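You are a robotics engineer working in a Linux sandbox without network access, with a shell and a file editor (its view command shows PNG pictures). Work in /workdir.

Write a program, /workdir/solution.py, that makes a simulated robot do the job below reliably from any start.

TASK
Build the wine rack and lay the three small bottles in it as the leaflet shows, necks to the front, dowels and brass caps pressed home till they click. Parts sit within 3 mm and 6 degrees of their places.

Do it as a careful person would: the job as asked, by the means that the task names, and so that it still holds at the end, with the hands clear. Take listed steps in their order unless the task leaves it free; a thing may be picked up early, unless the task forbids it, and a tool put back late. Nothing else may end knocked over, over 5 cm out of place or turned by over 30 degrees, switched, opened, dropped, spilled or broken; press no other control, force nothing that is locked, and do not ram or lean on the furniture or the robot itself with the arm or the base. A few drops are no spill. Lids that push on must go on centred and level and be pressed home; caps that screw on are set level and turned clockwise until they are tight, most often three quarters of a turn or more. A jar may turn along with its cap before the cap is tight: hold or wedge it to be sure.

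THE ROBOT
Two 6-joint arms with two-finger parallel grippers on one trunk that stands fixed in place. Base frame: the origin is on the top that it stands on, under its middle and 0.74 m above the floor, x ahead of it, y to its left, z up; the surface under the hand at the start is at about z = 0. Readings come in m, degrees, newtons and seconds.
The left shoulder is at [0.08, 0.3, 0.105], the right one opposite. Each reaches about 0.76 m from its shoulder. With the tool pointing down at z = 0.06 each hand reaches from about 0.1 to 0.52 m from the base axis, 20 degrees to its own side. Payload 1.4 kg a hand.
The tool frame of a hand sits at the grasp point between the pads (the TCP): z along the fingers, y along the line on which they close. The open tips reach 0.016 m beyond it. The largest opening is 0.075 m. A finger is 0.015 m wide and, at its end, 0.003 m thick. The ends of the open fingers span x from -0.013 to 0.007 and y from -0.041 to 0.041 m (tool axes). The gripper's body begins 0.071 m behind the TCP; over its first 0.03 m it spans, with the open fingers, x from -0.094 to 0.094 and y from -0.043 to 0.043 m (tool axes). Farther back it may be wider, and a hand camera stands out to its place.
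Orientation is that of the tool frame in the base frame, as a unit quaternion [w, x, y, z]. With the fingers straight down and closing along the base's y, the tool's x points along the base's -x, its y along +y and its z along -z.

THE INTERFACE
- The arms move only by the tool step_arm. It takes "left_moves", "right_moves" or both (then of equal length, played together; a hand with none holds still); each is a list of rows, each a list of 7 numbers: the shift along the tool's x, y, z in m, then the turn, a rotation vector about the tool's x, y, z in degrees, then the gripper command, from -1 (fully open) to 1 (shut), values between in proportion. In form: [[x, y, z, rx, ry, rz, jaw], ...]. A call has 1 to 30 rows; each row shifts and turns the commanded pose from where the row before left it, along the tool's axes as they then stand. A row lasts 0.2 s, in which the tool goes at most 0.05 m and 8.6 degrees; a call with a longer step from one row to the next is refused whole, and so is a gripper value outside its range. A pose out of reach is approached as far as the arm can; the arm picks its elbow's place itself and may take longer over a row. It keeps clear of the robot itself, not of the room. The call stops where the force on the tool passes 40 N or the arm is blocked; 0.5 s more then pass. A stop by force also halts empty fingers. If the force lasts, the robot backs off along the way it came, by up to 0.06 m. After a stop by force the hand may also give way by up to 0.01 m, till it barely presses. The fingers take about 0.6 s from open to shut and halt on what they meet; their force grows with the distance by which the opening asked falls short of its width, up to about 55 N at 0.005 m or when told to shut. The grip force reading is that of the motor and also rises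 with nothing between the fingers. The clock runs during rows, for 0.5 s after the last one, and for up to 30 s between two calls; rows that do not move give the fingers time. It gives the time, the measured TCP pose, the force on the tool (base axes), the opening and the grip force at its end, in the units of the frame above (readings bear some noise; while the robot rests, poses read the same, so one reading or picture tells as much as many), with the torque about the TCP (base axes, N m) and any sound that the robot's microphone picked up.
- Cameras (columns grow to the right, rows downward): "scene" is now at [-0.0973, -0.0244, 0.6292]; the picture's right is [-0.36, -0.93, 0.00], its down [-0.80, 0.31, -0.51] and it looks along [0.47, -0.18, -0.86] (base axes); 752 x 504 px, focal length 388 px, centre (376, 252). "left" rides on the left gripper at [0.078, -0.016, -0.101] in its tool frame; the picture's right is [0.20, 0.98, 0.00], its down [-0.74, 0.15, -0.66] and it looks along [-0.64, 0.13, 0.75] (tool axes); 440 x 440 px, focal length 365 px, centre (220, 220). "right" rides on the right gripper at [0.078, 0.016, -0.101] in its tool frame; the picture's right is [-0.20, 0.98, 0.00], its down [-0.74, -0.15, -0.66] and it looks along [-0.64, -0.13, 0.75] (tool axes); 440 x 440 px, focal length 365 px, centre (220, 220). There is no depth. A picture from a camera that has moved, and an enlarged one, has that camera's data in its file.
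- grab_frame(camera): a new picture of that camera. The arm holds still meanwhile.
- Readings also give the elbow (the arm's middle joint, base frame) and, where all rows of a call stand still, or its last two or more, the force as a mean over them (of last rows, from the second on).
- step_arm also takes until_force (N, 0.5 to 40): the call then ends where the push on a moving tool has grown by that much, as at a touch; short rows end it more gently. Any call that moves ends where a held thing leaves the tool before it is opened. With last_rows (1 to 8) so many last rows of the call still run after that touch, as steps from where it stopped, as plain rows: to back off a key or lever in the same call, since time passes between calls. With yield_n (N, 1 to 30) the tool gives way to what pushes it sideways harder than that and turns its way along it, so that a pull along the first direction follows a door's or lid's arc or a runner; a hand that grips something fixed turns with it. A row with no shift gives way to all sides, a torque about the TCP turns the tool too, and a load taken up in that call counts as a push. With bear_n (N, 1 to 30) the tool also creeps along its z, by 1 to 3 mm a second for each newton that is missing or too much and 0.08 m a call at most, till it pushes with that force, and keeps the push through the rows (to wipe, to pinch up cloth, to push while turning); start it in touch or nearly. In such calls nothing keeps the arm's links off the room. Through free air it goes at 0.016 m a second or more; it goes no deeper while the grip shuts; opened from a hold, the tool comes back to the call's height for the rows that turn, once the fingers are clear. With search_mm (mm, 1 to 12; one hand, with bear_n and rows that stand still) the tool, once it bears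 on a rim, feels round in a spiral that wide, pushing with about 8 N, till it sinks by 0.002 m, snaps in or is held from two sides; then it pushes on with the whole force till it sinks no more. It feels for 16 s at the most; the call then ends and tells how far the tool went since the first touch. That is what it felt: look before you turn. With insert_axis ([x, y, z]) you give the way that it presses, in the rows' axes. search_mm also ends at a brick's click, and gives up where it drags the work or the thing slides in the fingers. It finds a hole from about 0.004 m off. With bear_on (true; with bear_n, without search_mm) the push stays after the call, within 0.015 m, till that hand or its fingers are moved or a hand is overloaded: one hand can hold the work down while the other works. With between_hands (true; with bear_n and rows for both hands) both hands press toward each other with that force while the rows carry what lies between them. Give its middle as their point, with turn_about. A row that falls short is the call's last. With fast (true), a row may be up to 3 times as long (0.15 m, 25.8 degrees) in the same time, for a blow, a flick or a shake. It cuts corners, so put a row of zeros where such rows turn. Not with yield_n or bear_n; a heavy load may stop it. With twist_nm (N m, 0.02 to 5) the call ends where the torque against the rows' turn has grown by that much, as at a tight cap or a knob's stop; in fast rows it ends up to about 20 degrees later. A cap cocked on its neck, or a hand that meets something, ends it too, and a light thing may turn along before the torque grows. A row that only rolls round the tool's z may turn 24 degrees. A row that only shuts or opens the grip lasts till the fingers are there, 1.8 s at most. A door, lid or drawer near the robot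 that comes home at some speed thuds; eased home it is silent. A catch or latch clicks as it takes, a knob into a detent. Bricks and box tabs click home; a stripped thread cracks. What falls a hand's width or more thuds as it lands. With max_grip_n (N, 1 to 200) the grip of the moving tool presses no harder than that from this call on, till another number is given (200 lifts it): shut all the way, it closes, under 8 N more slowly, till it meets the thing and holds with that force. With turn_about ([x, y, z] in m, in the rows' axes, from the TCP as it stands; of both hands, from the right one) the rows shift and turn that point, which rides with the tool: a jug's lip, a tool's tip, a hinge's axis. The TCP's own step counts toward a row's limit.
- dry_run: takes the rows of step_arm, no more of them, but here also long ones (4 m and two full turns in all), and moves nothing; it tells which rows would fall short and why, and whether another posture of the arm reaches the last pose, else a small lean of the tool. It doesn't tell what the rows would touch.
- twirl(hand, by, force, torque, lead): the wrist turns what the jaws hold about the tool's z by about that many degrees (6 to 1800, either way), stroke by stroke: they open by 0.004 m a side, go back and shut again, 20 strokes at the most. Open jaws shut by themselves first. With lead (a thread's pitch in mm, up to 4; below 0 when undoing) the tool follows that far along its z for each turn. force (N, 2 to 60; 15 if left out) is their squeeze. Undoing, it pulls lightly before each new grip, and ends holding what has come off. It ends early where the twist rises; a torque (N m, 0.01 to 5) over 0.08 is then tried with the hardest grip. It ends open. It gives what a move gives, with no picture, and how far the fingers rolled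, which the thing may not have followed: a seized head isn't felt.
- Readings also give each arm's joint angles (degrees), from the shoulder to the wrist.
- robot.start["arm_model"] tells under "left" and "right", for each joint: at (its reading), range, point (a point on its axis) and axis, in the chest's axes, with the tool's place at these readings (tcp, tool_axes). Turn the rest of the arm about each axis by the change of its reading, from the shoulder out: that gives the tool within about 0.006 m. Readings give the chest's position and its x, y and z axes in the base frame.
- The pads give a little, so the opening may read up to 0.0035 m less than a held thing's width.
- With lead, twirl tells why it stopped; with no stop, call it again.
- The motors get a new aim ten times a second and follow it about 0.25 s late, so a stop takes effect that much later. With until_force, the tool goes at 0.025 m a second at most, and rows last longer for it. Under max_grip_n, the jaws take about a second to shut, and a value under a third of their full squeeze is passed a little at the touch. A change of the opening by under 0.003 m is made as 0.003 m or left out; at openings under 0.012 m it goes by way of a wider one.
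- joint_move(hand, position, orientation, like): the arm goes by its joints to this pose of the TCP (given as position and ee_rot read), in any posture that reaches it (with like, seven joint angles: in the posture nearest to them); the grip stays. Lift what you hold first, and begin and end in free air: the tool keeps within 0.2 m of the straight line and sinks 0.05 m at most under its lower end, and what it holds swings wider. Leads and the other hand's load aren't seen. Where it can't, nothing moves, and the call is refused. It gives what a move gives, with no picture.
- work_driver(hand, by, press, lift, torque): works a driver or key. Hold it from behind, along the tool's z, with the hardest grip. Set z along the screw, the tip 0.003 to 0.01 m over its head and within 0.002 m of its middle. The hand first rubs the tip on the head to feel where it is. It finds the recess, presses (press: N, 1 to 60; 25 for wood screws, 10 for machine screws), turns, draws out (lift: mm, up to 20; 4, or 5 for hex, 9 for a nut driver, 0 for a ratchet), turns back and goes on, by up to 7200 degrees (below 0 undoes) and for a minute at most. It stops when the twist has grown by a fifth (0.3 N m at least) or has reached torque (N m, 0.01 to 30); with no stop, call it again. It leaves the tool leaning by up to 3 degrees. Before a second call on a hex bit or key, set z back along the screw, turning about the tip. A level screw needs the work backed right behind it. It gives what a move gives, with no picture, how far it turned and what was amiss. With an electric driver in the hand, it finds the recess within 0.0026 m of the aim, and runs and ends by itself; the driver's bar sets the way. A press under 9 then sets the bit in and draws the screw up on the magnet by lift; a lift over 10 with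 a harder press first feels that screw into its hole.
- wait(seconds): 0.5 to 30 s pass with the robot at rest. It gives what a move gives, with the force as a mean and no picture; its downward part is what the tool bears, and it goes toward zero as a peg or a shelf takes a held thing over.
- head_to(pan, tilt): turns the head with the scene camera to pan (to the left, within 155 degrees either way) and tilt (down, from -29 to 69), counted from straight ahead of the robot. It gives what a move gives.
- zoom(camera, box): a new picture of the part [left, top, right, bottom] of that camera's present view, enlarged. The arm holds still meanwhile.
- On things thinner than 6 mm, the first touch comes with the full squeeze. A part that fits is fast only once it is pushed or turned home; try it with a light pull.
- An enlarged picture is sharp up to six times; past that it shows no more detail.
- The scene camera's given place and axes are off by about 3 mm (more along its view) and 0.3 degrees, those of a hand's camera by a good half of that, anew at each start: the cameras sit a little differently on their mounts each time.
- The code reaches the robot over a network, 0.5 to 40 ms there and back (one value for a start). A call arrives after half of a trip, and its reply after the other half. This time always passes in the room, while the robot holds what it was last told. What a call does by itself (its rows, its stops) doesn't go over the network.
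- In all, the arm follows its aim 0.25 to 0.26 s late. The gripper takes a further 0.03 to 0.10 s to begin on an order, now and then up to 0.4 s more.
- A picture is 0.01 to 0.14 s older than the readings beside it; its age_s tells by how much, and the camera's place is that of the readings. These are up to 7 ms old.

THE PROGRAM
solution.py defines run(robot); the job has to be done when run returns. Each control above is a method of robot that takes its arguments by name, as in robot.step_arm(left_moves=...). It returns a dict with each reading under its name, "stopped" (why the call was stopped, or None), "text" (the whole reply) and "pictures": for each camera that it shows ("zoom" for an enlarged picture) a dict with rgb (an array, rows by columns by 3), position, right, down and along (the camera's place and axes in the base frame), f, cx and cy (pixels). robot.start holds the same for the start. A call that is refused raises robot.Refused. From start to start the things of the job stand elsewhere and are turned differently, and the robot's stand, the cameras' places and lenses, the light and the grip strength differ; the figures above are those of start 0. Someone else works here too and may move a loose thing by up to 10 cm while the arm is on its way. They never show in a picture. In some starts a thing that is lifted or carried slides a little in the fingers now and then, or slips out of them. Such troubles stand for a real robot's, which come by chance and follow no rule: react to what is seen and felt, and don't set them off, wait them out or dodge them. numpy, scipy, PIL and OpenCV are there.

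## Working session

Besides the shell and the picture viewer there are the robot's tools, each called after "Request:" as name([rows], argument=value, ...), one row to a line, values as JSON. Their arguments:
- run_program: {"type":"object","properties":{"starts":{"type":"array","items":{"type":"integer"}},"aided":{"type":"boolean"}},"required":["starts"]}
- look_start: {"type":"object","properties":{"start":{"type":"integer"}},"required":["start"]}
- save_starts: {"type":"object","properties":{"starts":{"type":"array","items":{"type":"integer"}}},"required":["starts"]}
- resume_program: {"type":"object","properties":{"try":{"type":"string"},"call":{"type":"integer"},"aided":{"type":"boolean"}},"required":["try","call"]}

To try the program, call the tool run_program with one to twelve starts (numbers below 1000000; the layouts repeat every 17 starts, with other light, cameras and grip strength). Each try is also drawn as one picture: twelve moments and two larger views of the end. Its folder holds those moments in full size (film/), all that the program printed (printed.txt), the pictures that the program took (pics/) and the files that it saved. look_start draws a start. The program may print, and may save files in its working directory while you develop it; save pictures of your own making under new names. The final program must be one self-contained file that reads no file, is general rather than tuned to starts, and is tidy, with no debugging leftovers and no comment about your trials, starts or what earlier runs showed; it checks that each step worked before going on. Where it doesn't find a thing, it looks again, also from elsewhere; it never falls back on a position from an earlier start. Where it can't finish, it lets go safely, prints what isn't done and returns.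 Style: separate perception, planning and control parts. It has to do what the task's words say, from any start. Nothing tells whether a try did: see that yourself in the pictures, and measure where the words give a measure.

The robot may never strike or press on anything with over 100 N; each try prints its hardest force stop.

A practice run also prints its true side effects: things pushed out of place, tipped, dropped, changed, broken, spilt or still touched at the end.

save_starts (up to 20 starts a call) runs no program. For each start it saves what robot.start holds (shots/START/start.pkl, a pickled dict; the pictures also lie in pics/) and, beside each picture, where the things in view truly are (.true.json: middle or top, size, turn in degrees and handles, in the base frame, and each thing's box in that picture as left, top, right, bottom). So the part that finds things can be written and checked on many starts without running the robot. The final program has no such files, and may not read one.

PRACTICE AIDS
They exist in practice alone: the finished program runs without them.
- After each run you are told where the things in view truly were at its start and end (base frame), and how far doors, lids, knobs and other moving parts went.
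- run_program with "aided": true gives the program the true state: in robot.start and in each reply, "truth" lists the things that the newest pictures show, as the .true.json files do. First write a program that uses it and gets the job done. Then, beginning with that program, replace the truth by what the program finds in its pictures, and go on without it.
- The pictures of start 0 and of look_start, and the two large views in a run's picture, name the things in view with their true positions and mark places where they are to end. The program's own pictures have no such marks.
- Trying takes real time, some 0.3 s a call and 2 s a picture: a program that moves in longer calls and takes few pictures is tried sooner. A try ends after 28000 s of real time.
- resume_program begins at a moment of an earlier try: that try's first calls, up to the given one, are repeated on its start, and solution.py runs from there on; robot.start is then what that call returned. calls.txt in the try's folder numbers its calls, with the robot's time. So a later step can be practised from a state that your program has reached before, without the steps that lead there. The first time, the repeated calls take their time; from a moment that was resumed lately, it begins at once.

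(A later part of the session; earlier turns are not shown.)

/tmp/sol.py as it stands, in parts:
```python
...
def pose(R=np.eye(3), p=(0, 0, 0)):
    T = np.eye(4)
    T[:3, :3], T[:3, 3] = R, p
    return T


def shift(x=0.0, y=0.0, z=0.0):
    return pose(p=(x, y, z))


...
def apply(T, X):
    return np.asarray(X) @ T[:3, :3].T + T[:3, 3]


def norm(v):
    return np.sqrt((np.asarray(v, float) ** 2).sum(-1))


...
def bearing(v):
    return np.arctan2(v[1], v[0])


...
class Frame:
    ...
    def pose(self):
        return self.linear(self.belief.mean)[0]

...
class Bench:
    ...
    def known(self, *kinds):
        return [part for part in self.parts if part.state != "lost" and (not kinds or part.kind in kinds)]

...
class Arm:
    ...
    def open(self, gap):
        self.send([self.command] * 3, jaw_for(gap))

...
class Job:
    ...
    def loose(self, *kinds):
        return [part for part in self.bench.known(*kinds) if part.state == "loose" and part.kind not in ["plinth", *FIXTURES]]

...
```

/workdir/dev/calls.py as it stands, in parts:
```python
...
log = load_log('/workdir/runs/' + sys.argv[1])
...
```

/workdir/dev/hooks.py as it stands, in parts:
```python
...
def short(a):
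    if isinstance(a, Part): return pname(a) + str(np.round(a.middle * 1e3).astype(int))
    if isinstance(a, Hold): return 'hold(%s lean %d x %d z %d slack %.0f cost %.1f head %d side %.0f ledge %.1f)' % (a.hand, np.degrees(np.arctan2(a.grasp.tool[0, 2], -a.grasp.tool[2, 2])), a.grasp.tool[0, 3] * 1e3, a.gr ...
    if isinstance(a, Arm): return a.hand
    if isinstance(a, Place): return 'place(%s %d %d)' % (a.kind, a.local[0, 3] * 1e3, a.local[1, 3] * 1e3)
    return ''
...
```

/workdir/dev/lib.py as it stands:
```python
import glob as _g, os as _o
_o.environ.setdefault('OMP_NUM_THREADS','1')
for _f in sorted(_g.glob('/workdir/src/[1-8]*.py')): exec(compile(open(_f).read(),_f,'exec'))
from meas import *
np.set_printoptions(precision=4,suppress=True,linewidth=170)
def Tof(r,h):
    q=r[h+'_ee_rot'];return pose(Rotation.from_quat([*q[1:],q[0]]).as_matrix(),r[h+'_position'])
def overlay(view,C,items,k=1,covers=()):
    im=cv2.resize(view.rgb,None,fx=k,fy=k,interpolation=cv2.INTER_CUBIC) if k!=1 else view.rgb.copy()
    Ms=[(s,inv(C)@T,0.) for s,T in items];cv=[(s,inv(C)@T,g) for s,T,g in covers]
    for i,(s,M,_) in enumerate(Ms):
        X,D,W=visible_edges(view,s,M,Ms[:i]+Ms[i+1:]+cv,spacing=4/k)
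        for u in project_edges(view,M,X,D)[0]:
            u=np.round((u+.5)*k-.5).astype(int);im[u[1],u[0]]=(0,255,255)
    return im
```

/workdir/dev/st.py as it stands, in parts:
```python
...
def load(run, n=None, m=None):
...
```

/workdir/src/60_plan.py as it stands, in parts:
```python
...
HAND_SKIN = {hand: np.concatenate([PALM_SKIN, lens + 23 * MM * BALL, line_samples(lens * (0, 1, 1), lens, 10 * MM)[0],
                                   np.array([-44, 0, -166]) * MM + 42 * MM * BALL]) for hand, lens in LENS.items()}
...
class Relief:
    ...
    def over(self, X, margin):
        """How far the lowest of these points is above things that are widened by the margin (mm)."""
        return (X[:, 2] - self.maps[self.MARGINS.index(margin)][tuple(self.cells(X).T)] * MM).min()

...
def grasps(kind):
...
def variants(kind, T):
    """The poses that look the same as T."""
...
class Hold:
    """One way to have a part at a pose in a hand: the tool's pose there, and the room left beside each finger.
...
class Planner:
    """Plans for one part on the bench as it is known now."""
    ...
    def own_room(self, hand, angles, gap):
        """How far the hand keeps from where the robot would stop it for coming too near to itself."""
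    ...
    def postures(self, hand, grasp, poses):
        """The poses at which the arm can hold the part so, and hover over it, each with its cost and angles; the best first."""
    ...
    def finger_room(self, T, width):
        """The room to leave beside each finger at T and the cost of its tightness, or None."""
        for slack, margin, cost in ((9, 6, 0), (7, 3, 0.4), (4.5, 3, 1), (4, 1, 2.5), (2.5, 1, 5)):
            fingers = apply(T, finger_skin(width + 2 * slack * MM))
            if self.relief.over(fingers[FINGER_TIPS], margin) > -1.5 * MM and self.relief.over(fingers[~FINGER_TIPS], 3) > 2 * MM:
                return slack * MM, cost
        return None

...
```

```bash
cd /workdir && sed -n 80,92p runs/023_start148/dev.txt | cut -c1-220; cat dev/calls.py; python - <<'E'
import pickle,numpy as np
np.set_printoptions(precision=3,suppress=True,linewidth=200)
f=open('runs/023_start148/log.pkl','rb');L=[]
try:
    while 1:L.append(pickle.load(f))
except EOFError:pass
for n,name,kw,s in L:
    if 'out of reach' in s['text'] or n in(128,129,312,313,314,315,316,317,318):
        print(n,name,len(kw.get('left_moves',[])),s.get('left_position'),s.get('left_joint angles'),s.get('left_finger_gap'))
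        print('   ',[l for l in s['text'].splitlines() if not l.startswith(('left_','right_','t:','chest','head'))])
E
```

```text
112 177s   == advance 3 cpu 40 plinth [ 7.2 -3.3  0.1] post2 [ 8.4 -2.1 -1. ] post0 [ 8.  -2.1 -1. ] post1 [ 8.  -2.1 -0.9] post3 [ 7.5 -2.3 -0.9] low_back [ 7.8 -2.3 -0.2] low_neck [ 8.1 -2.7 -0.1] top_back [ 8.  -2.9 -
112 177s   inspect dowel2[ 97 145   6]
117 185s     look left f364 n17 cpu0.3 
122 198s     look right f364 n4 cpu0.1 parts_board 0.79|dowel2 0.86 d[ 0.  -0.5 -1.1]
123 198s     look scene f2227 n1 cpu0.0 parts_board 0.50
123 198s    inspect: dowel2[ 97 145   5] err [ 7.4 -3.2 -0.7]
123 198s    grip dowel2[ 97 145   5] hold(left lean -90 x 10 z 24 slack 9 cost 2.5 head -11 side 0 ledge 0.0)
128 214s      look left f364 n7 cpu0.2 
130 217s     **  the arm fell short
130 217s  free_hands
133 220s   == advance 3 cpu 46 plinth [ 7.1 -3.4  0.1] post2 [ 8.2 -2.2 -1.1] post0 [ 7.7 -2.3 -1. ] post1 [ 7.8 -2.4 -0.8] post3 [ 7.3 -2.4 -0.8] low_back [ 7.6 -2.2 -0.2] low_neck [ 7.9 -2.7 -0.1] top_back [ 7.9 -2.8 -
133 220s   survey
146 229s    look scene f1000 n22 cpu0.2 
"""calls.py RUN [a b] : without a range, the calls with notable texts; with one, those calls in short"""
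import sys, numpy as np
from replay import load_log
np.set_printoptions(precision=1, suppress=True, linewidth=200)
log = load_log('/workdir/runs/' + sys.argv[1])
for n, name, kw, r in log:
    notable = [l[:260] for l in r['text'].splitlines() if any(w in l for w in ('reach', 'short', 'left the', 'blocked', 'thud', 'slip', 'slid')) ]
    if len(sys.argv) > 2:
        if int(sys.argv[2]) <= n <= int(sys.argv[3]):
            hand = kw.get('hand') or ('left' if 'left_moves' in kw else 'right')
            print(n, name, hand, 'rows', len(kw.get(hand + '_moves', [])), *([np.array(r[hand + '_position']) * 1e3, np.array(r[hand + '_joint angles']), np.array(r[hand + '_force']), r[hand + '_finger_gap']] if 't' in r else []), r.get('stopped') or '', *notable)
    elif notable or r.get('stopped'): print(n, name, r.get('stopped') or '', *notable)
128 grab_frame 0 None None None
    ['taken']
129 step_arm 7 [0.0811, 0.1265, 0.0247] [80.8, -23.8, 0.0, 145.4, 49.6, 101.5, 67.8] 0.066
    ["left joints allow a turn about the tool's z of: [70.0, 0.0]"]
130 step_arm 2 [0.0812, 0.1265, 0.0246] [80.8, -23.8, 0.0, 145.4, 49.6, 101.5, 67.8] 0.066
    ["left hand out of reach, approached as far as the arm can: row 1 (row 1: the arm would meet the robot's body; short by 0.007 m and 2.0 degrees)", "left joints allow a turn about the tool's z of: [70.0, 0.0]"]
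164 step_arm 7 [0.072, 0.1119, 0.0374] [99.9, -25.4, 0.0, 144.9, 53.0, 90.1, -93.1] 0.0658
    ["left hand out of reach, approached as far as the arm can: row 5 (row 5: the arm would meet the robot's body; short by 0.006 m and 0.0 degrees)", "left joints allow a turn about the tool's z of: [0.0, -90.0]"]
198 step_arm 2 [0.079, 0.1254, 0.0257] [82.6, -24.1, 0.0, 145.3, 49.8, 102.7, 68.8] 0.066
    ["left hand out of reach, approached as far as the arm can: row 1 (row 1: the arm would meet the robot's body; short by 0.004 m and 2.0 degrees)", "left joints allow a turn about the tool's z of: [70.0, 0.0]"]
258 step_arm 2 [0.079, 0.1269, 0.027] [82.5, -23.9, 0.0, 144.8, 50.7, 102.6, 68.7] 0.066
    ["left hand out of reach, approached as far as the arm can: row 1 (row 1: the arm would meet the robot's body; short by 0.005 m and 2.0 degrees)", "left joints allow a turn about the tool's z of: [70.0, 0.0]"]
312 step_arm 0 [0.2794, 0.4033, 0.2264] [-25.3, -20.0, 0.0, 99.6, 70.2, 89.9, 0.0] 0.066
    ["right joints allow a turn about the tool's z of: [120.0, -120.0]"]
313 joint_move 0 [0.2794, 0.4033, 0.2265] [-25.3, -20.0, 0.0, 99.6, 70.3, 89.9, 0.0] 0.066
    []
314 step_arm 14 [0.0821, 0.1292, 0.0657] [80.1, -25.5, 0.0, 136.7, 61.0, 101.0, 66.0] 0.066
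    ["left joints allow a turn about the tool's z of: [200.0, -50.0]"]
315 grab_frame 0 None None None
    ['taken']
316 step_arm 7 [0.0825, 0.1285, 0.0229] [79.4, -23.2, 0.0, 145.4, 49.6, 100.5, 66.2] 0.0658
    ["left joints allow a turn about the tool's z of: [60.0, 0.0]"]
317 step_arm 2 [0.0835, 0.1289, 0.0226] [79.3, -23.1, 0.0, 145.4, 49.5, 100.7, 65.5] 0.0658
    ["left joints allow a turn about the tool's z of: [60.0, 0.0]"]
318 step_arm 3 [0.084, 0.1281, 0.0226] [79.3, -23.2, 0.0, 145.4, 49.3, 100.8, 65.3] 0.0468
    ["left joints allow a turn about the tool's z of: [60.0, -40.0]"]
```

```bash
cd /workdir && cat dev/q4.py | head -80; echo; cat dev/q5.py | head -60; sed -n 1,140p src/10_geometry.py
```

```text
from lib import *
from scipy.optimize import minimize
D=pickle.load(open('/workdir/runs/020_start107/dry.pkl','rb'))
D=[d for d in D if 'other arm' not in d[2]]
Y=np.array(['every' not in t for h,q,t in D])
FK=[forward(h,q) for h,q,t in D]
T=np.array([f[0] for f in FK]);P=np.array([f[1] for f in FK])*1e3;S=np.array([SIDE[d[0]] for d in D]);left=S>0
def tp(v): return (T[:,:3,:3]@np.array(v,float).T).transpose(0,2,1)+T[:,None,:3,3]*1e3
def dseg(X,a,b):
    a=np.broadcast_to(a,(len(X),3))[:,None];b=np.broadcast_to(b,(len(X),3))[:,None]
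    s=np.clip(((X-a)*(b-a)).sum(-1)/((b-a)**2).sum(-1),0,1); return norm(X-a-s[...,None]*(b-a)).min(1)
names='bh bz br_f br_p br_c fy fz0 fx ux0 ur_p ur_c ur_m pz px0 px1 py cr_p cr_c'.split()
x0=np.array([70,30,80,90,80,20,0,-15,0,70,55,90,-70,-70,-15,20,70,65.]);sd=np.array([40,20,40,40,40,15,20,20,20,30,30,30,15,30,30,20,30,30.])
def terms(x):
    p=dict(zip(names,x))
    fing=np.concatenate([tp(np.linspace((0,s*p['fy'],p['fz0']),(2*p['fx'],s*p['fy'],-50),3)) for s in (1,-1)],1)
    palm=tp([(a,b,p['pz']) for a in (p['px0'],p['px1']) for b in (p['py'],0,-p['py'])])
    cam=np.where(left[:,None,None],tp([(83,-16,-108)]),tp([(83,16,-108)]))
    mot=tp([(-44,0,z) for z in (-100,-130,-166)])
    a,b=np.array([60,300-p['bh'],p['bz']]),np.array([60,300+p['bh'],p['bz']])
    out={'bf':dseg(fing,a,b)-p['br_f'],'bp':dseg(palm,a,b)-p['br_p'],'bc':dseg(cam,a,b)-p['br_c']}
    for k,X,r in (('up',palm,'ur_p'),('uc',cam,'ur_c'),('um',mot,'ur_m')): out[k]=dseg(X,P[:,1],P[:,2])-p[r]
    for k,X,r in (('cp',palm,'cr_p'),('cc',cam,'cr_c')): out[k]=dseg(X,np.array([60,300,60.]),np.where(left[:,None],P[:,1],(78,308,105)))-p[r]
    return out
def loss(x,w):
    d=np.min(list(terms(x).values()),0); return np.logaddexp(0,d/w*(2*Y-1)).sum()+(((x-x0)/sd)**2).sum()*.5
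x=x0
for w in (8,4,2): x=minimize(loss,x,args=(w,),method='BFGS',options=dict(maxiter=80,eps=.2)).x
t=terms(x);d=np.min(list(t.values()),0);who=np.argmin(list(t.values()),0)
print(dict(zip(names,np.round(x))));print('err',((d<0)!=Y).sum(),len(Y),{k:((who==i)&(d<0)).sum() for i,k in enumerate(t)})
for i in np.flatnonzero((d<0)!=Y)[:25]: print(D[i][0],np.round(D[i][1]/DEG),np.round(T[i,:3,3]*1e3),Y[i],list(t)[who[i]],round(d[i]))

from lib import *
from scipy.optimize import minimize
D=pickle.load(open('/workdir/runs/020_start107/dry.pkl','rb'))
Y=np.array(['every' not in t for h,q,t in D])
def dseg(X,a,b):
    s=np.clip((X-a)@(b-a)/norm(b-a)**2,0,1); return norm(X-a-s[:,None]*(b-a)).min()*1e3
plate=Shape(np.array([[(24,200,0),(96,400,20)]])*MM)
F=[]
for h,q,t in D:
    T,P,_=forward(h,q); Q=P if h=='left' else forward('left',PARKED['left'])[1]
    fing=apply(T,FINGER_SKIN+FINGER_SIDES*0.0375); palm=apply(T,np.r_[sheet((-97,-42,-85),(7,42,-54)),sheet((-72,-28,-150),(-16,28,-85),20)]); cam=apply(T,np.array([[83,-16*SIDE[h],-108]])*MM)
    f={}
    for k,X in (('fing',fing),('palm',palm),('cam',cam)):
        f[k+'_plate']=plate.distance(X).min()*1e3
        f[k+'_up']=dseg(X,Q[1],Q[2])
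        f[k+'_col']=dseg(X,np.array([.06,.3,0]),np.array([.06,.3,.064]))
        side=np.cross(unit((Q[1]-Q[0])*(1,1,0)),EZ)
        f[k+'_sh']=dseg(X,Q[1]-.03*side,Q[1]+.03*side)
    F.append(f)
K=list(F[0]);V=np.array([[f[k] for k in K] for f in F])
for name,sel in (('own',np.array([d[0]=='left' for d in D])),('other',np.array([d[0]=='right' for d in D]))):
    x=np.array([np.percentile(V[sel&~Y,i],2) for i in range(len(K))]);x0=x.copy()
    for w in (4,2,1): x=minimize(lambda x:np.logaddexp(0,(V[sel]-x).min(1)/w*(2*Y[sel]-1)).sum()+((x-x0)**2).sum()/800,x).x
    d=(V[sel]-x).min(1);who=(V[sel]-x).argmin(1)
    print(name,'err',((d<0)!=Y[sel]).sum(),sel.sum(),' '.join('%s %.0f(%d)'%(k,x[i],((who==i)&(d<0)).sum()) for i,k in enumerate(K)),'\n missed',np.round(np.sort(d[(d>0)&Y[sel]])))
from contextlib import contextmanager, suppress
from functools import cache, cached_property
from itertools import chain, filterfalse, islice, product, takewhile

import cv2
import numpy as np
from scipy.spatial.transform import Rotation

# ======================================================================================
# Geometry: poses are 4 x 4 matrices, twists are three shifts and a rotation vector
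# ======================================================================================

MM = 0.001
DEG = np.pi / 180
EX, EY, EZ = np.eye(3)


def rot(axis, angle):
    return cv2.Rodrigues(np.asarray(axis, float) * angle)[0]


def pose(R=np.eye(3), p=(0, 0, 0)):
    T = np.eye(4)
    T[:3, :3], T[:3, 3] = R, p
    return T


def shift(x=0.0, y=0.0, z=0.0):
    return pose(p=(x, y, z))


def about(point, yaw):
    """A turn about the upright through a point."""
    return shift(*point) @ turn(EZ, yaw) @ shift(*-point)


def above(T, height):
    return shift(z=height) @ T


def turn(axis, angle):
    return pose(rot(axis, angle))


def level(x, y, z, yaw=0.0):
    return pose(rot(EZ, yaw), (x, y, z))


def inv(T):
    return pose(T[:3, :3].T, -T[:3, :3].T @ T[:3, 3])


def apply(T, X):
    return np.asarray(X) @ T[:3, :3].T + T[:3, 3]


def norm(v):
    return np.sqrt((np.asarray(v, float) ** 2).sum(-1))


def unit(v):
    return np.asarray(v, float) / np.maximum(norm(v), 1e-12)[..., None]


def wrap(angle, period=2 * np.pi):
    return (angle + period / 2) % period - period / 2


def bearing(v):
    return np.arctan2(v[1], v[0])


def twist(v):
    return pose(rot(v[3:6], 1.0), v[:3])


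def untwist(T):
    return np.r_[T[:3, 3], Rotation.from_matrix(T[:3, :3]).as_rotvec()]


def adjoint(T):
    """Takes a twist in the frame T to the same motion as a twist of the outer frame."""
    A = np.zeros((6, 6))
    A[:3, :3] = A[3:, 3:] = T[:3, :3]
    A[:3, 3:] = np.cross(T[:3, 3], T[:3, :3].T).T
    return A


def blend(A, B, k):
    """The pose a share k of the way from A to B."""
    return A @ twist(k * untwist(inv(A) @ B))


def line_samples(a, b, step):
    a, b = np.asarray(a, float), np.asarray(b, float)
    n = max(1, int(round(norm(b - a) / step)))
    return a + (b - a) * (np.arange(n)[:, None] + 0.5) / n, np.tile(unit(b - a), (n, 1))


def circle_samples(centre, radius, step):
    n = max(12, int(round(2 * np.pi * radius / step)))
    a = (np.arange(n) + 0.5) * 2 * np.pi / n
    out = np.c_[np.cos(a), np.sin(a), np.zeros(n)]
    return np.asarray(centre) + radius * out, np.c_[-out[:, 1], out[:, 0], out[:, 2]], out


class Shape:
    """A solid made of boxes (low, high), cylinders along z (radius, bottom, top) and hulls (normals, limits)."""

    def __init__(self, boxes=(), cylinders=(), hulls=(), corners=()):
        self.boxes = np.array(boxes, float).reshape(-1, 2, 3)
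        self.cylinders = np.array(cylinders, float).reshape(-1, 3)
        self.hulls = [(np.r_[np.eye(3), -np.eye(3)], np.r_[high, -low]) for low, high in self.boxes] + list(hulls)
        corners = np.array([*corners, *self.boxes.reshape(-1, 3),
                            *(c for r, a, b in self.cylinders for c in ((-r, -r, a), (r, r, b)))])
        self.low, self.high = corners.min(0), corners.max(0)
        self.middle, self.reach = (self.low + self.high) / 2, norm(self.high - self.low) / 2

    def hides(self, eye, X, grow):
        """Which of the points X the solid, grown by that much, covers as seen from the eye (own frame)."""
        d = eye - X
        hit = np.zeros(len(X), bool)
        for normals, limits in self.hulls:
            rate = d @ normals.T + 1e-12
            t = (limits + grow - X @ normals.T) / rate
            hit |= np.where(rate < 0, t, 0).max(1) < np.where(rate > 0, t, 1).min(1)
        for radius, bottom, top in self.cylinders:
            dd, dx = (d[:, :2] ** 2).sum(1) + 1e-12, (d[:, :2] * X[:, :2]).sum(1)
            root = np.sqrt(np.maximum(dx * dx - dd * ((X[:, :2] ** 2).sum(1) - (radius + grow) ** 2), 0))
            a, b = (np.array([[bottom - grow], [top + grow]]) - X[:, 2]) / (d[:, 2] + 1e-12)
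            hit |= (np.maximum(np.maximum((-dx - root) / dd, np.minimum(a, b)), 0)
                    < np.minimum(np.minimum((-dx + root) / dd, np.maximum(a, b)), 1))
        return hit

    def distance(self, X):
        """Signed distance of points (own frame) from the boxes and cylinders."""
        gaps = [np.maximum(low - X, X - high) for low, high in self.boxes]
        gaps += [np.stack([np.hypot(X[:, 0], X[:, 1]) - r, np.maximum(a - X[:, 2], X[:, 2] - b)], -1)
                 for r, a, b in self.cylinders]
        return np.min([norm(np.maximum(gap, 0)) + np.minimum(gap.max(-1), 0) for gap in gaps], 0)
```

```bash
cd /workdir && grep -E "advance|\*\*|grip|clear|inspect" runs/023_start141/dev.txt | cut -c1-130 | head -40; ls runs/023_start141/*.pkl | head -30; cat > dev/why.py <<'E'
"""why.py RUN N kind : for a toppled part, where each hold fails"""
import sys,numpy as np,st,collections
m,job=st.load(sys.argv[1],int(sys.argv[2]));b=job.bench
np.set_printoptions(precision=1,suppress=True,linewidth=200)
part=[p for p in job.loose(sys.argv[3] if len(sys.argv)>3 else 'dowel') if p.toppled][0]
print(m.short(part),'axis',part.pose[:3,2],np.degrees(m.bearing(part.pose[:3,2])))
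for p in b.known():
    if m.norm(p.middle-part.middle)<.2 and p is not part: print('  near',m.short(p),np.degrees(m.bearing(p.pose[:3,0])))
pl=m.Planner(b,part);poses=m.variants(part.kind,part.pose)
for hand in m.SIDE:
  for g in m.grasps(part.kind):
    for cost,P,ang in pl.postures(hand,g,poses):
        T0=P@g.tool;out=[]
        for ss in (0,6,-6,11,-11):
            T=T0@m.shift(y=ss*1e-3);fr=pl.finger_room(T,g.width)
            out.append('%d:%s'%(ss,'-' if not fr else '%.1f'%(fr[0]*1e3)))
        h=m.Hold(hand,g,P,0,cost)
        print(m.short(h)[5:-22],'tilt %.0f roll %.0f'%(np.degrees(np.arccos(-T0[2,2])),np.degrees(T0[2,1])),'body %.0f'%(1e3*pl.relief.over(m.apply(T0,m.HAND_SKIN[hand]),6)),'own %.0f'%(1e3*pl.own_room(hand,ang,g.width+.008)),*out)
E
cd dev && python why.py 023_start141 178 | head -70
```

```text
1 1s   == advance 0 cpu 1 
32 71s   == advance 0 cpu 35 plinth [2.4 3.5 0.1] post2 [ 1.2  3.7 -1. ] post0 [ 2.4  3.8 -0.9] low_back [ 1.7  3.8 -0. ] low_neck
32 71s    grip dowel1[164  85  35] hold(right lean 14 x 0 z 37 slack 9 cost 0.2 head 74 side 0 ledge 0.0)
58 107s   == advance 1 cpu 37 plinth [2.3 3.5 0. ] post2 [ 1.2  3.7 -1. ] post0 [ 2.4  3.7 -0.9] low_neck [ 1.9  3.9 -0.1] top_bac
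58 107s    grip dowel0[164 147  35] hold(right lean 14 x 0 z 37 slack 9 cost 0.6 head 74 side 0 ledge 0.0)
82 137s   == advance 2 cpu 39 plinth [2.2 3.5 0. ] post2 [ 1.3  3.8 -1. ] post0 [ 2.4  3.7 -0.9] low_neck [ 1.9  3.8 -0.1] top_bac
82 137s    grip dowel2[163 209  35] hold(right lean 45 x 0 z 37 slack 7 cost 1.7 head 120 side 0 ledge 0.0)
118 182s   == advance 3 cpu 41 plinth [ 2.3  3.5 -0. ] post2 [ 1.4  3.8 -1. ] post0 [ 2.4  3.8 -0.9] low_neck [ 1.9  3.8 -0.1] top
118 182s   inspect dowel3[132 238   6]
125 191s    inspect: dowel3[132 238   6] err [ 1.7  3.9 -0.4]
125 191s   clear post3[126 202  41] 
125 191s     grip post3[126 202  41] hold(right lean 58 x -11 z 68 slack 9 cost 0.9 head 89 side 0 ledge 0.0)
146 223s   == advance 3 cpu 46 plinth [2.4 3.5 0. ] post2 [ 1.4  3.8 -1. ] post1 [ 2.1  3.4 -0.9] post0 [ 2.4  3.8 -0.9] low_back 
158 238s   inspect dowel3[132 238   5]
162 242s    inspect: dowel3[132 238   5] err [ 1.9  3.9 -0.6]
162 242s   clear post2[188 279  50] 
162 242s     grip post2[188 279  50] hold(left lean 0 x 0 z 45 slack 9 cost 0.9 head 15 side 0 ledge 0.0)
178 264s   == advance 3 cpu 50 plinth [2.3 3.4 0.1] post3 [ 2.3  3.8 -0.6] post2 [ 1.3  4.4 -1. ] post1 [ 2.1  3.4 -0.9] post0 [ 2
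178 264s   **  there is no way to fit the dowel
180 268s   == advance 3 cpu 51 plinth [2.3 3.4 0.1] post3 [ 2.3  3.8 -0.6] post2 [ 1.3  4.4 -1. ] post1 [ 2.1  3.4 -0.9] post0 [ 2
192 281s   inspect dowel3[132 238   5]
197 285s    inspect: dowel3[132 238   5] err [ 2.1  3.9 -0.7]
197 285s   **  there is no way to fit the dowel
199 290s   == advance 3 cpu 54 plinth [2.3 3.4 0.1] post3 [ 2.2  3.8 -0.6] post2 [ 1.3  4.4 -1. ] post1 [ 2.1  3.3 -0.8] post0 [ 2
211 303s   inspect dowel3[132 238   5]
216 308s    inspect: dowel3[132 238   5] err [ 2.2  4.  -1. ]
216 308s   **  there is no way to fit the dowel
218 312s   == advance 3 cpu 56 plinth [2.3 3.4 0.1] post3 [ 2.2  3.8 -0.6] post2 [ 1.3  4.5 -1. ] post0 [ 2.4  3.6 -0.9] low_back 
230 325s   inspect dowel3[132 238   5]
234 329s    inspect: dowel3[132 238   5] err [ 2.3  4.1 -1.3]
234 329s   **  there is no way to fit the dowel
237 334s   == advance 3 cpu 58 plinth [2.3 3.4 0.1] post3 [ 2.2  3.8 -0.5] post2 [ 1.3  4.5 -1. ] post0 [ 2.4  3.6 -0.9] low_back 
249 347s   inspect dowel3[132 238   4]
253 351s    inspect: dowel3[132 238   4] err [ 2.5  4.2 -1.6]
253 351s   **  there is no way to fit the dowel
255 355s   == advance 3 cpu 61 plinth [2.3 3.4 0.1] post3 [ 2.2  3.8 -0.5] post2 [ 1.3  4.5 -1. ] post0 [ 2.4  3.6 -0.9] low_back 
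267 369s   inspect dowel3[133 238   4]
271 373s    inspect: dowel3[133 238   4] err [ 2.5  4.3 -1.8]
271 373s   **  there is no way to fit the dowel
273 377s   == advance 3 cpu 63 plinth [2.3 3.4 0.1] post3 [ 2.2  3.8 -0.5] post2 [ 1.4  4.5 -1. ] post0 [ 2.4  3.6 -0.9] low_back 
runs/023_start141/log.pkl
runs/023_start141/start.pkl
runs/023_start141/state001.pkl
runs/023_start141/state032.pkl
runs/023_start141/state058.pkl
runs/023_start141/state082.pkl
runs/023_start141/state118.pkl
runs/023_start141/state146.pkl
runs/023_start141/state178.pkl
runs/023_start141/state180.pkl
runs/023_start141/state199.pkl
runs/023_start141/state218.pkl
runs/023_start141/state237.pkl
runs/023_start141/state255.pkl
runs/023_start141/state273.pkl
dowel3[132 238   5] axis [0. 1. 0.] 89.06768078441996
  near parts_board[287 178  12] 0.1895144680441542
  near low_back[265 179  19] 90.22552919082547
  near low_neck[313 179  25] 90.23267283588712
  near post1[215 147  50] 0.0005801441832651831
  near post3[209 111  50] 75.00000036987754
left lean 25 x 0 z 37 slack 0 cost 1.3 hea tilt 64 roll -0 body -178 own -24 0:- 6:- -6:- 11:- -11:-
left lean 25 x 0 z 37 slack 0 cost 1.7 head tilt 66 roll -0 body -86 own -13 0:- 6:- -6:- 11:- -11:-
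left lean 25 x 0 z 37 slack 0 cost 2.1 hea tilt 65 roll -12 body -165 own -26 0:- 6:- -6:- 11:- -11:-
left lean 25 x 0 z 37 slack 0 cost 2.1 head tilt 65 roll 12 body -188 own -24 0:- 6:- -6:- 11:- -11:-
left lean 25 x 0 z 37 slack 0 cost 2.5 head tilt 66 roll 12 body -82 own -14 0:- 6:- -6:- 11:- -11:-
left lean 25 x 0 z 37 slack 0 cost 2.7 head  tilt 66 roll -12 body -93 own -13 0:- 6:- -6:- 11:- -11:-
left lean 35 x 0 z 37 slack 0 cost 1.2 head tilt 56 roll -0 body -70 own -12 0:- 6:- -6:- 11:- -11:-
left lean 35 x 0 z 37 slack 0 cost 1.3 hea tilt 54 roll -0 body -154 own -27 0:- 6:- -6:- 11:- -11:-
left lean 35 x 0 z 37 slack 0 cost 2.0 head tilt 57 roll 12 body -66 own -14 0:- 6:- -6:- 11:- -11:-
left lean 35 x 0 z 37 slack 0 cost 2.1 hea tilt 55 roll -12 body -153 own -29 0:- 6:- -6:- 11:- -11:-
left lean 35 x 0 z 37 slack 0 cost 2.1 head tilt 55 roll 12 body -154 own -27 0:- 6:- -6:- 11:- -11:-
left lean 35 x 0 z 37 slack 0 cost 2.2 head  tilt 57 roll -12 body -77 own -11 0:- 6:- -6:- 11:- -11:-
left lean 45 x 0 z 37 slack 0 cost 1.0 head tilt 46 roll -0 body -52 own -12 0:- 6:- -6:- 11:- -11:-
left lean 45 x 0 z 37 slack 0 cost 1.3 hea tilt 44 roll -0 body -131 own -37 0:- 6:- -6:- 11:- -11:-
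left lean 45 x 0 z 37 slack 0 cost 1.9 head tilt 47 roll 12 body -49 own -14 0:- 6:- -6:- 11:- -11:-
left lean 45 x 0 z 37 slack 0 cost 1.9 head  tilt 47 roll -12 body -60 own -10 0:- 6:- -6:- 11:- -11:-
left lean 45 x 0 z 37 slack 0 cost 2.2 hea tilt 46 roll -12 body -140 own -46 0:- 6:- -6:- 11:- -11:-
left lean 45 x 0 z 37 slack 0 cost 2.2 head tilt 46 roll 12 body -123 own -27 0:- 6:- -6:- 11:- -11:-
left lean -105 x 11 z 38 slack 0 cost 1.2 head tilt 16 roll -0 body -13 own -22 0:- 6:- -6:2.5 11:- -11:4.5
left lean -105 x 11 z 38 slack 0 cost 1.6 hea tilt 14 roll 0 body -95 own -42 0:- 6:- -6:- 11:- -11:-
left lean -105 x 11 z 38 slack 0 cost 2.1 head tilt 20 roll -12 body 8 own -1 0:- 6:- -6:2.5 11:- -11:4.5
left lean -105 x 11 z 38 slack 0 cost 2.1 head tilt 20 roll 12 body -26 own -47 0:- 6:- -6:- 11:- -11:-
left lean -105 x 11 z 38 slack 0 cost 2.4 hea tilt 19 roll 12 body -84 own -33 0:- 6:- -6:- 11:- -11:-
left lean -105 x 11 z 38 slack 0 cost 2.6 hea tilt 19 roll -12 body -104 own -53 0:- 6:- -6:- 11:- -11:-
left lean -90 x 10 z 38 slack 0 cost 1.2 head tilt 1 roll -0 body -22 own -24 0:- 6:- -6:2.5 11:- -11:4.5
left lean -90 x 10 z 38 slack 0 cost 2.1 head tilt 12 roll 12 body -80 own -26 0:- 6:- -6:- 11:- -11:-
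left lean -90 x 10 z 38 slack 0 cost 2.1 head tilt 12 roll -12 body 36 own -15 0:- 6:- -6:2.5 11:- -11:4.5
left lean -90 x 10 z 38 slack 0 cost 3.8 hea tilt 12 roll 12 body -62 own -33 0:- 6:2.5 -6:- 11:- -11:-
left lean -70 x 11 z 38 slack 0 cost 1.4 head tilt 19 roll -0 body -74 own -45 0:- 6:- -6:- 11:- -11:-
left lean -70 x 11 z 38 slack 0 cost 2.1 head tilt 23 roll 12 body -84 own -41 0:- 6:- -6:- 11:- -11:-
left lean -70 x 11 z 38 slack 0 cost 2.3 head tilt 23 roll -12 body 33 own -34 0:- 6:- -6:2.5 11:- -11:4.5
left lean -52 x 10 z 38 slack 0 cost 3.4 head tilt 39 roll -12 body -77 own -36 0:- 6:- -6:- 11:- -11:-
left lean 58 x -11 z 38 slack 0 cost 1.0 head tilt 33 roll -0 body -15 own -10 0:- 6:- -6:- 11:- -11:-
left lean 58 x -11 z 38 slack 0 cost 1.4 hea tilt 31 roll -0 body -103 own -40 0:- 6:- -6:- 11:- -11:-
left lean 58 x -11 z 38 slack 0 cost 1.9 head tilt 35 roll -12 body -24 own -4 0:- 6:- -6:- 11:- -11:-
left lean 58 x -11 z 38 slack 0 cost 1.9 head tilt 35 roll 12 body -11 own -16 0:- 6:- -6:- 11:- -11:-
left lean 58 x -11 z 38 slack 0 cost 2.2 hea tilt 33 roll 12 body -95 own -28 0:- 6:- -6:- 11:- -11:-
left lean 58 x -11 z 38 slack 0 cost 2.3 hea tilt 33 roll -12 body -119 own -52 0:- 6:- -6:- 11:- -11:-
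left lean 64 x -11 z 38 slack 0 cost 1.0 head tilt 27 roll -0 body -4 own -11 0:- 6:- -6:- 11:- -11:-
left lean 64 x -11 z 38 slack 0 cost 1.5 hea tilt 25 roll -0 body -101 own -40 0:- 6:- -6:- 11:- -11:-
left lean 64 x -11 z 38 slack 0 cost 1.9 head tilt 29 roll -12 body -13 own -4 0:- 6:- -6:- 11:- -11:-
left lean 64 x -11 z 38 slack 0 cost 1.9 head tilt 29 roll 12 body -12 own -24 0:- 6:- -6:- 11:- -11:-
left lean 64 x -11 z 38 slack 0 cost 2.3 hea tilt 28 roll 12 body -88 own -30 0:- 6:- -6:- 11:- -11:-
left lean 64 x -11 z 38 slack 0 cost 2.6 hea tilt 28 roll -12 body -110 own -53 0:- 6:- -6:- 11:- -11:-
left lean 75 x -11 z 38 slack 0 cost 1.0 head tilt 16 roll -0 body -11 own -20 0:- 6:- -6:2.5 11:- -11:4.5
left lean 75 x -11 z 38 slack 0 cost 1.6 hea tilt 14 roll -0 body -86 own -43 0:- 6:- -6:- 11:- -11:-
left lean 75 x -11 z 38 slack 0 cost 1.9 head tilt 20 roll -12 body 8 own -2 0:- 6:- -6:- 11:- -11:4.5
left lean 75 x -11 z 38 slack 0 cost 1.9 head tilt 20 roll 12 body -26 own -40 0:- 6:- -6:- 11:- -11:-
left lean 75 x -11 z 38 slack 0 cost 2.5 hea tilt 19 roll 12 body -75 own -34 0:- 6:2.5 -6:- 11:- -11:-
left lean 75 x -11 z 38 slack 0 cost 3.0 hea tilt 19 roll -12 body -98 own -52 0:- 6:- -6:- 11:- -11:-
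left lean 90 x -10 z 38 slack 0 cost 1.0 head tilt 1 roll -0 body -31 own -22 0:- 6:- -6:2.5 11:- -11:4.5
left lean 90 x -10 z 38 slack 0 cost 1.9 head tilt 12 roll 12 body -43 own -42 0:- 6:- -6:- 11:- -11:-
left lean 90 x -10 z 38 slack 0 cost 1.9 head tilt 12 roll -12 body 36 own -2 0:- 6:- -6:2.5 11:- -11:4.5
left lean 90 x -10 z 38 slack 0 cost 2.1 hea tilt 1 roll -0 body -70 own -52 0:- 6:- -6:- 11:- -11:-
left lean 90 x -10 z 38 slack 0 cost 2.8 hea tilt 12 roll 12 body -62 own -33 0:- 6:- -6:- 11:- -11:-
left lean 90 x -10 z 38 slack 0 cost 3.7 hea tilt 12 roll -12 body -80 own -53 0:- 6:- -6:- 11:- -11:-
left lean 110 x -11 z 38 slack 0 cost 1.1 head tilt 19 roll -0 body 41 own -23 0:- 6:- -6:4.0 11:- -11:7.0
left lean 110 x -11 z 38 slack 0 cost 1.9 head tilt 23 roll 12 body -72 own -35 0:- 6:- -6:- 11:- -11:-
left lean 110 x -11 z 38 slack 0 cost 2.1 head tilt 23 roll -12 body 33 own -15 0:- 6:- -6:- 11:- -11:4.5
left lean -105 x 11 z 24 slack 0 cost 1.1 head tilt 16 roll -0 body -13 own -23 0:- 6:- -6:2.5 11:- -11:4.5
left lean -105 x 11 z 24 slack 0 cost 1.6 hea tilt 14 roll 0 body -89 own -41 0:- 6:- -6:- 11:- -11:-
left lean -105 x 11 z 24 slack 0 cost 2.0 head tilt 20 roll -12 body 8 own -2 0:- 6:- -6:- 11:- -11:4.5
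left lean -105 x 11 z 24 slack 0 cost 2.0 head tilt 20 roll 12 body -26 own -48 0:- 6:- -6:- 11:- -11:-
left lean -105 x 11 z 24 slack 0 cost 2.5 hea tilt 19 roll 12 body -78 own -34 0:- 6:2.5 -6:- 11:- -11:-Traceback (most recent call last):
  File "/workdir/dev/why.py", line 18, in <module>
    print(m.short(h)[5:-22],'tilt %.0f roll %.0f'%(np.degrees(np.arccos(-T0[2,2])),np.degrees(T0[2,1])),'body %.0f'%(1e3*pl.relief.over(m.apply(T0,m.HAND_SKIN[hand]),6)),'own %.0f'%(1e3*pl.own_room(hand,ang,g.width+.008)),*out)
    ~~~~~^^^^^^^^^^^^^^^^^^^^^^^^^^^^^^^^^^^^^^^^^^^^^^^^^^^^^^^^^^^^^^^^^^^^^^^^^^^^^^^^^^^^^^^^^^^^^^^^^^^^^^^^^^^^^^^^^^^^^^^^^^^^^^^^^^^^^^^^^^^^^^^^^^^^^^^^^^^^^^^^^^^^^^^^^^^^^^^^^^^^^^^^^^^^^^^^^^^^^^^^^^^^^^^^^^^^^^^^^^
BrokenPipeError: [Errno 32] Broken pipe
```

```bash
cd /workdir/dev && python why.py 023_start141 178 | grep ^right | awk '{ if ($0 !~ /body -/) print }' | cut -c1-130 | head -50; ls ../runs/023_start141/v1*.jpg | tail -12
```

```text
right lean -70 x 11 z 38 slack 0 cost 3.4 hea tilt 24 roll 12 body 32 own -54 0:- 6:2.5 -6:- 11:4.5 -11:-
right lean -52 x 10 z 38 slack 0 cost 1.2 hea tilt 39 roll 0 body 26 own -40 0:- 6:2.5 -6:- 11:4.5 -11:-
right lean -52 x 10 z 38 slack 0 cost 2.1 hea tilt 40 roll 12 body 19 own -30 0:- 6:2.5 -6:- 11:4.5 -11:-
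right lean -46 x 10 z 38 slack 0 cost 1.2 hea tilt 45 roll 0 body 12 own -30 0:- 6:2.5 -6:- 11:4.5 -11:-
right lean -46 x 10 z 38 slack 0 cost 2.1 hea tilt 46 roll 12 body 13 own -19 0:- 6:- -6:- 11:4.5 -11:-
right lean -52 x 10 z 24 slack 0 cost 2.2 hea tilt 40 roll 12 body 22 own -40 0:- 6:2.5 -6:- 11:4.5 -11:-
right lean -46 x 10 z 24 slack 0 cost 2.2 hea tilt 46 roll 12 body 13 own -31 0:- 6:2.5 -6:- 11:4.5 -11:-
right lean -52 x 10 z 10 slack 0 cost 2.4 hea tilt 40 roll 12 body 22 own -43 0:- 6:- -6:- 11:4.5 -11:-
right lean -46 x 10 z 10 slack 0 cost 2.4 hea tilt 46 roll 12 body 13 own -36 0:- 6:- -6:- 11:4.5 -11:-
right lean 110 x -11 z 10 slack 0 cost 3.4 hea tilt 24 roll 12 body 32 own -54 0:- 6:2.5 -6:- 11:4.5 -11:-
../runs/023_start141/v140.jpg
../runs/023_start141/v146.jpg
../runs/023_start141/v156.jpg
../runs/023_start141/v161.jpg
../runs/023_start141/v162.jpg
../runs/023_start141/v165.jpg
../runs/023_start141/v169.jpg
../runs/023_start141/v172.jpg
../runs/023_start141/v178.jpg
../runs/023_start141/v191.jpg
../runs/023_start141/v196.jpg
../runs/023_start141/v197.jpg
```

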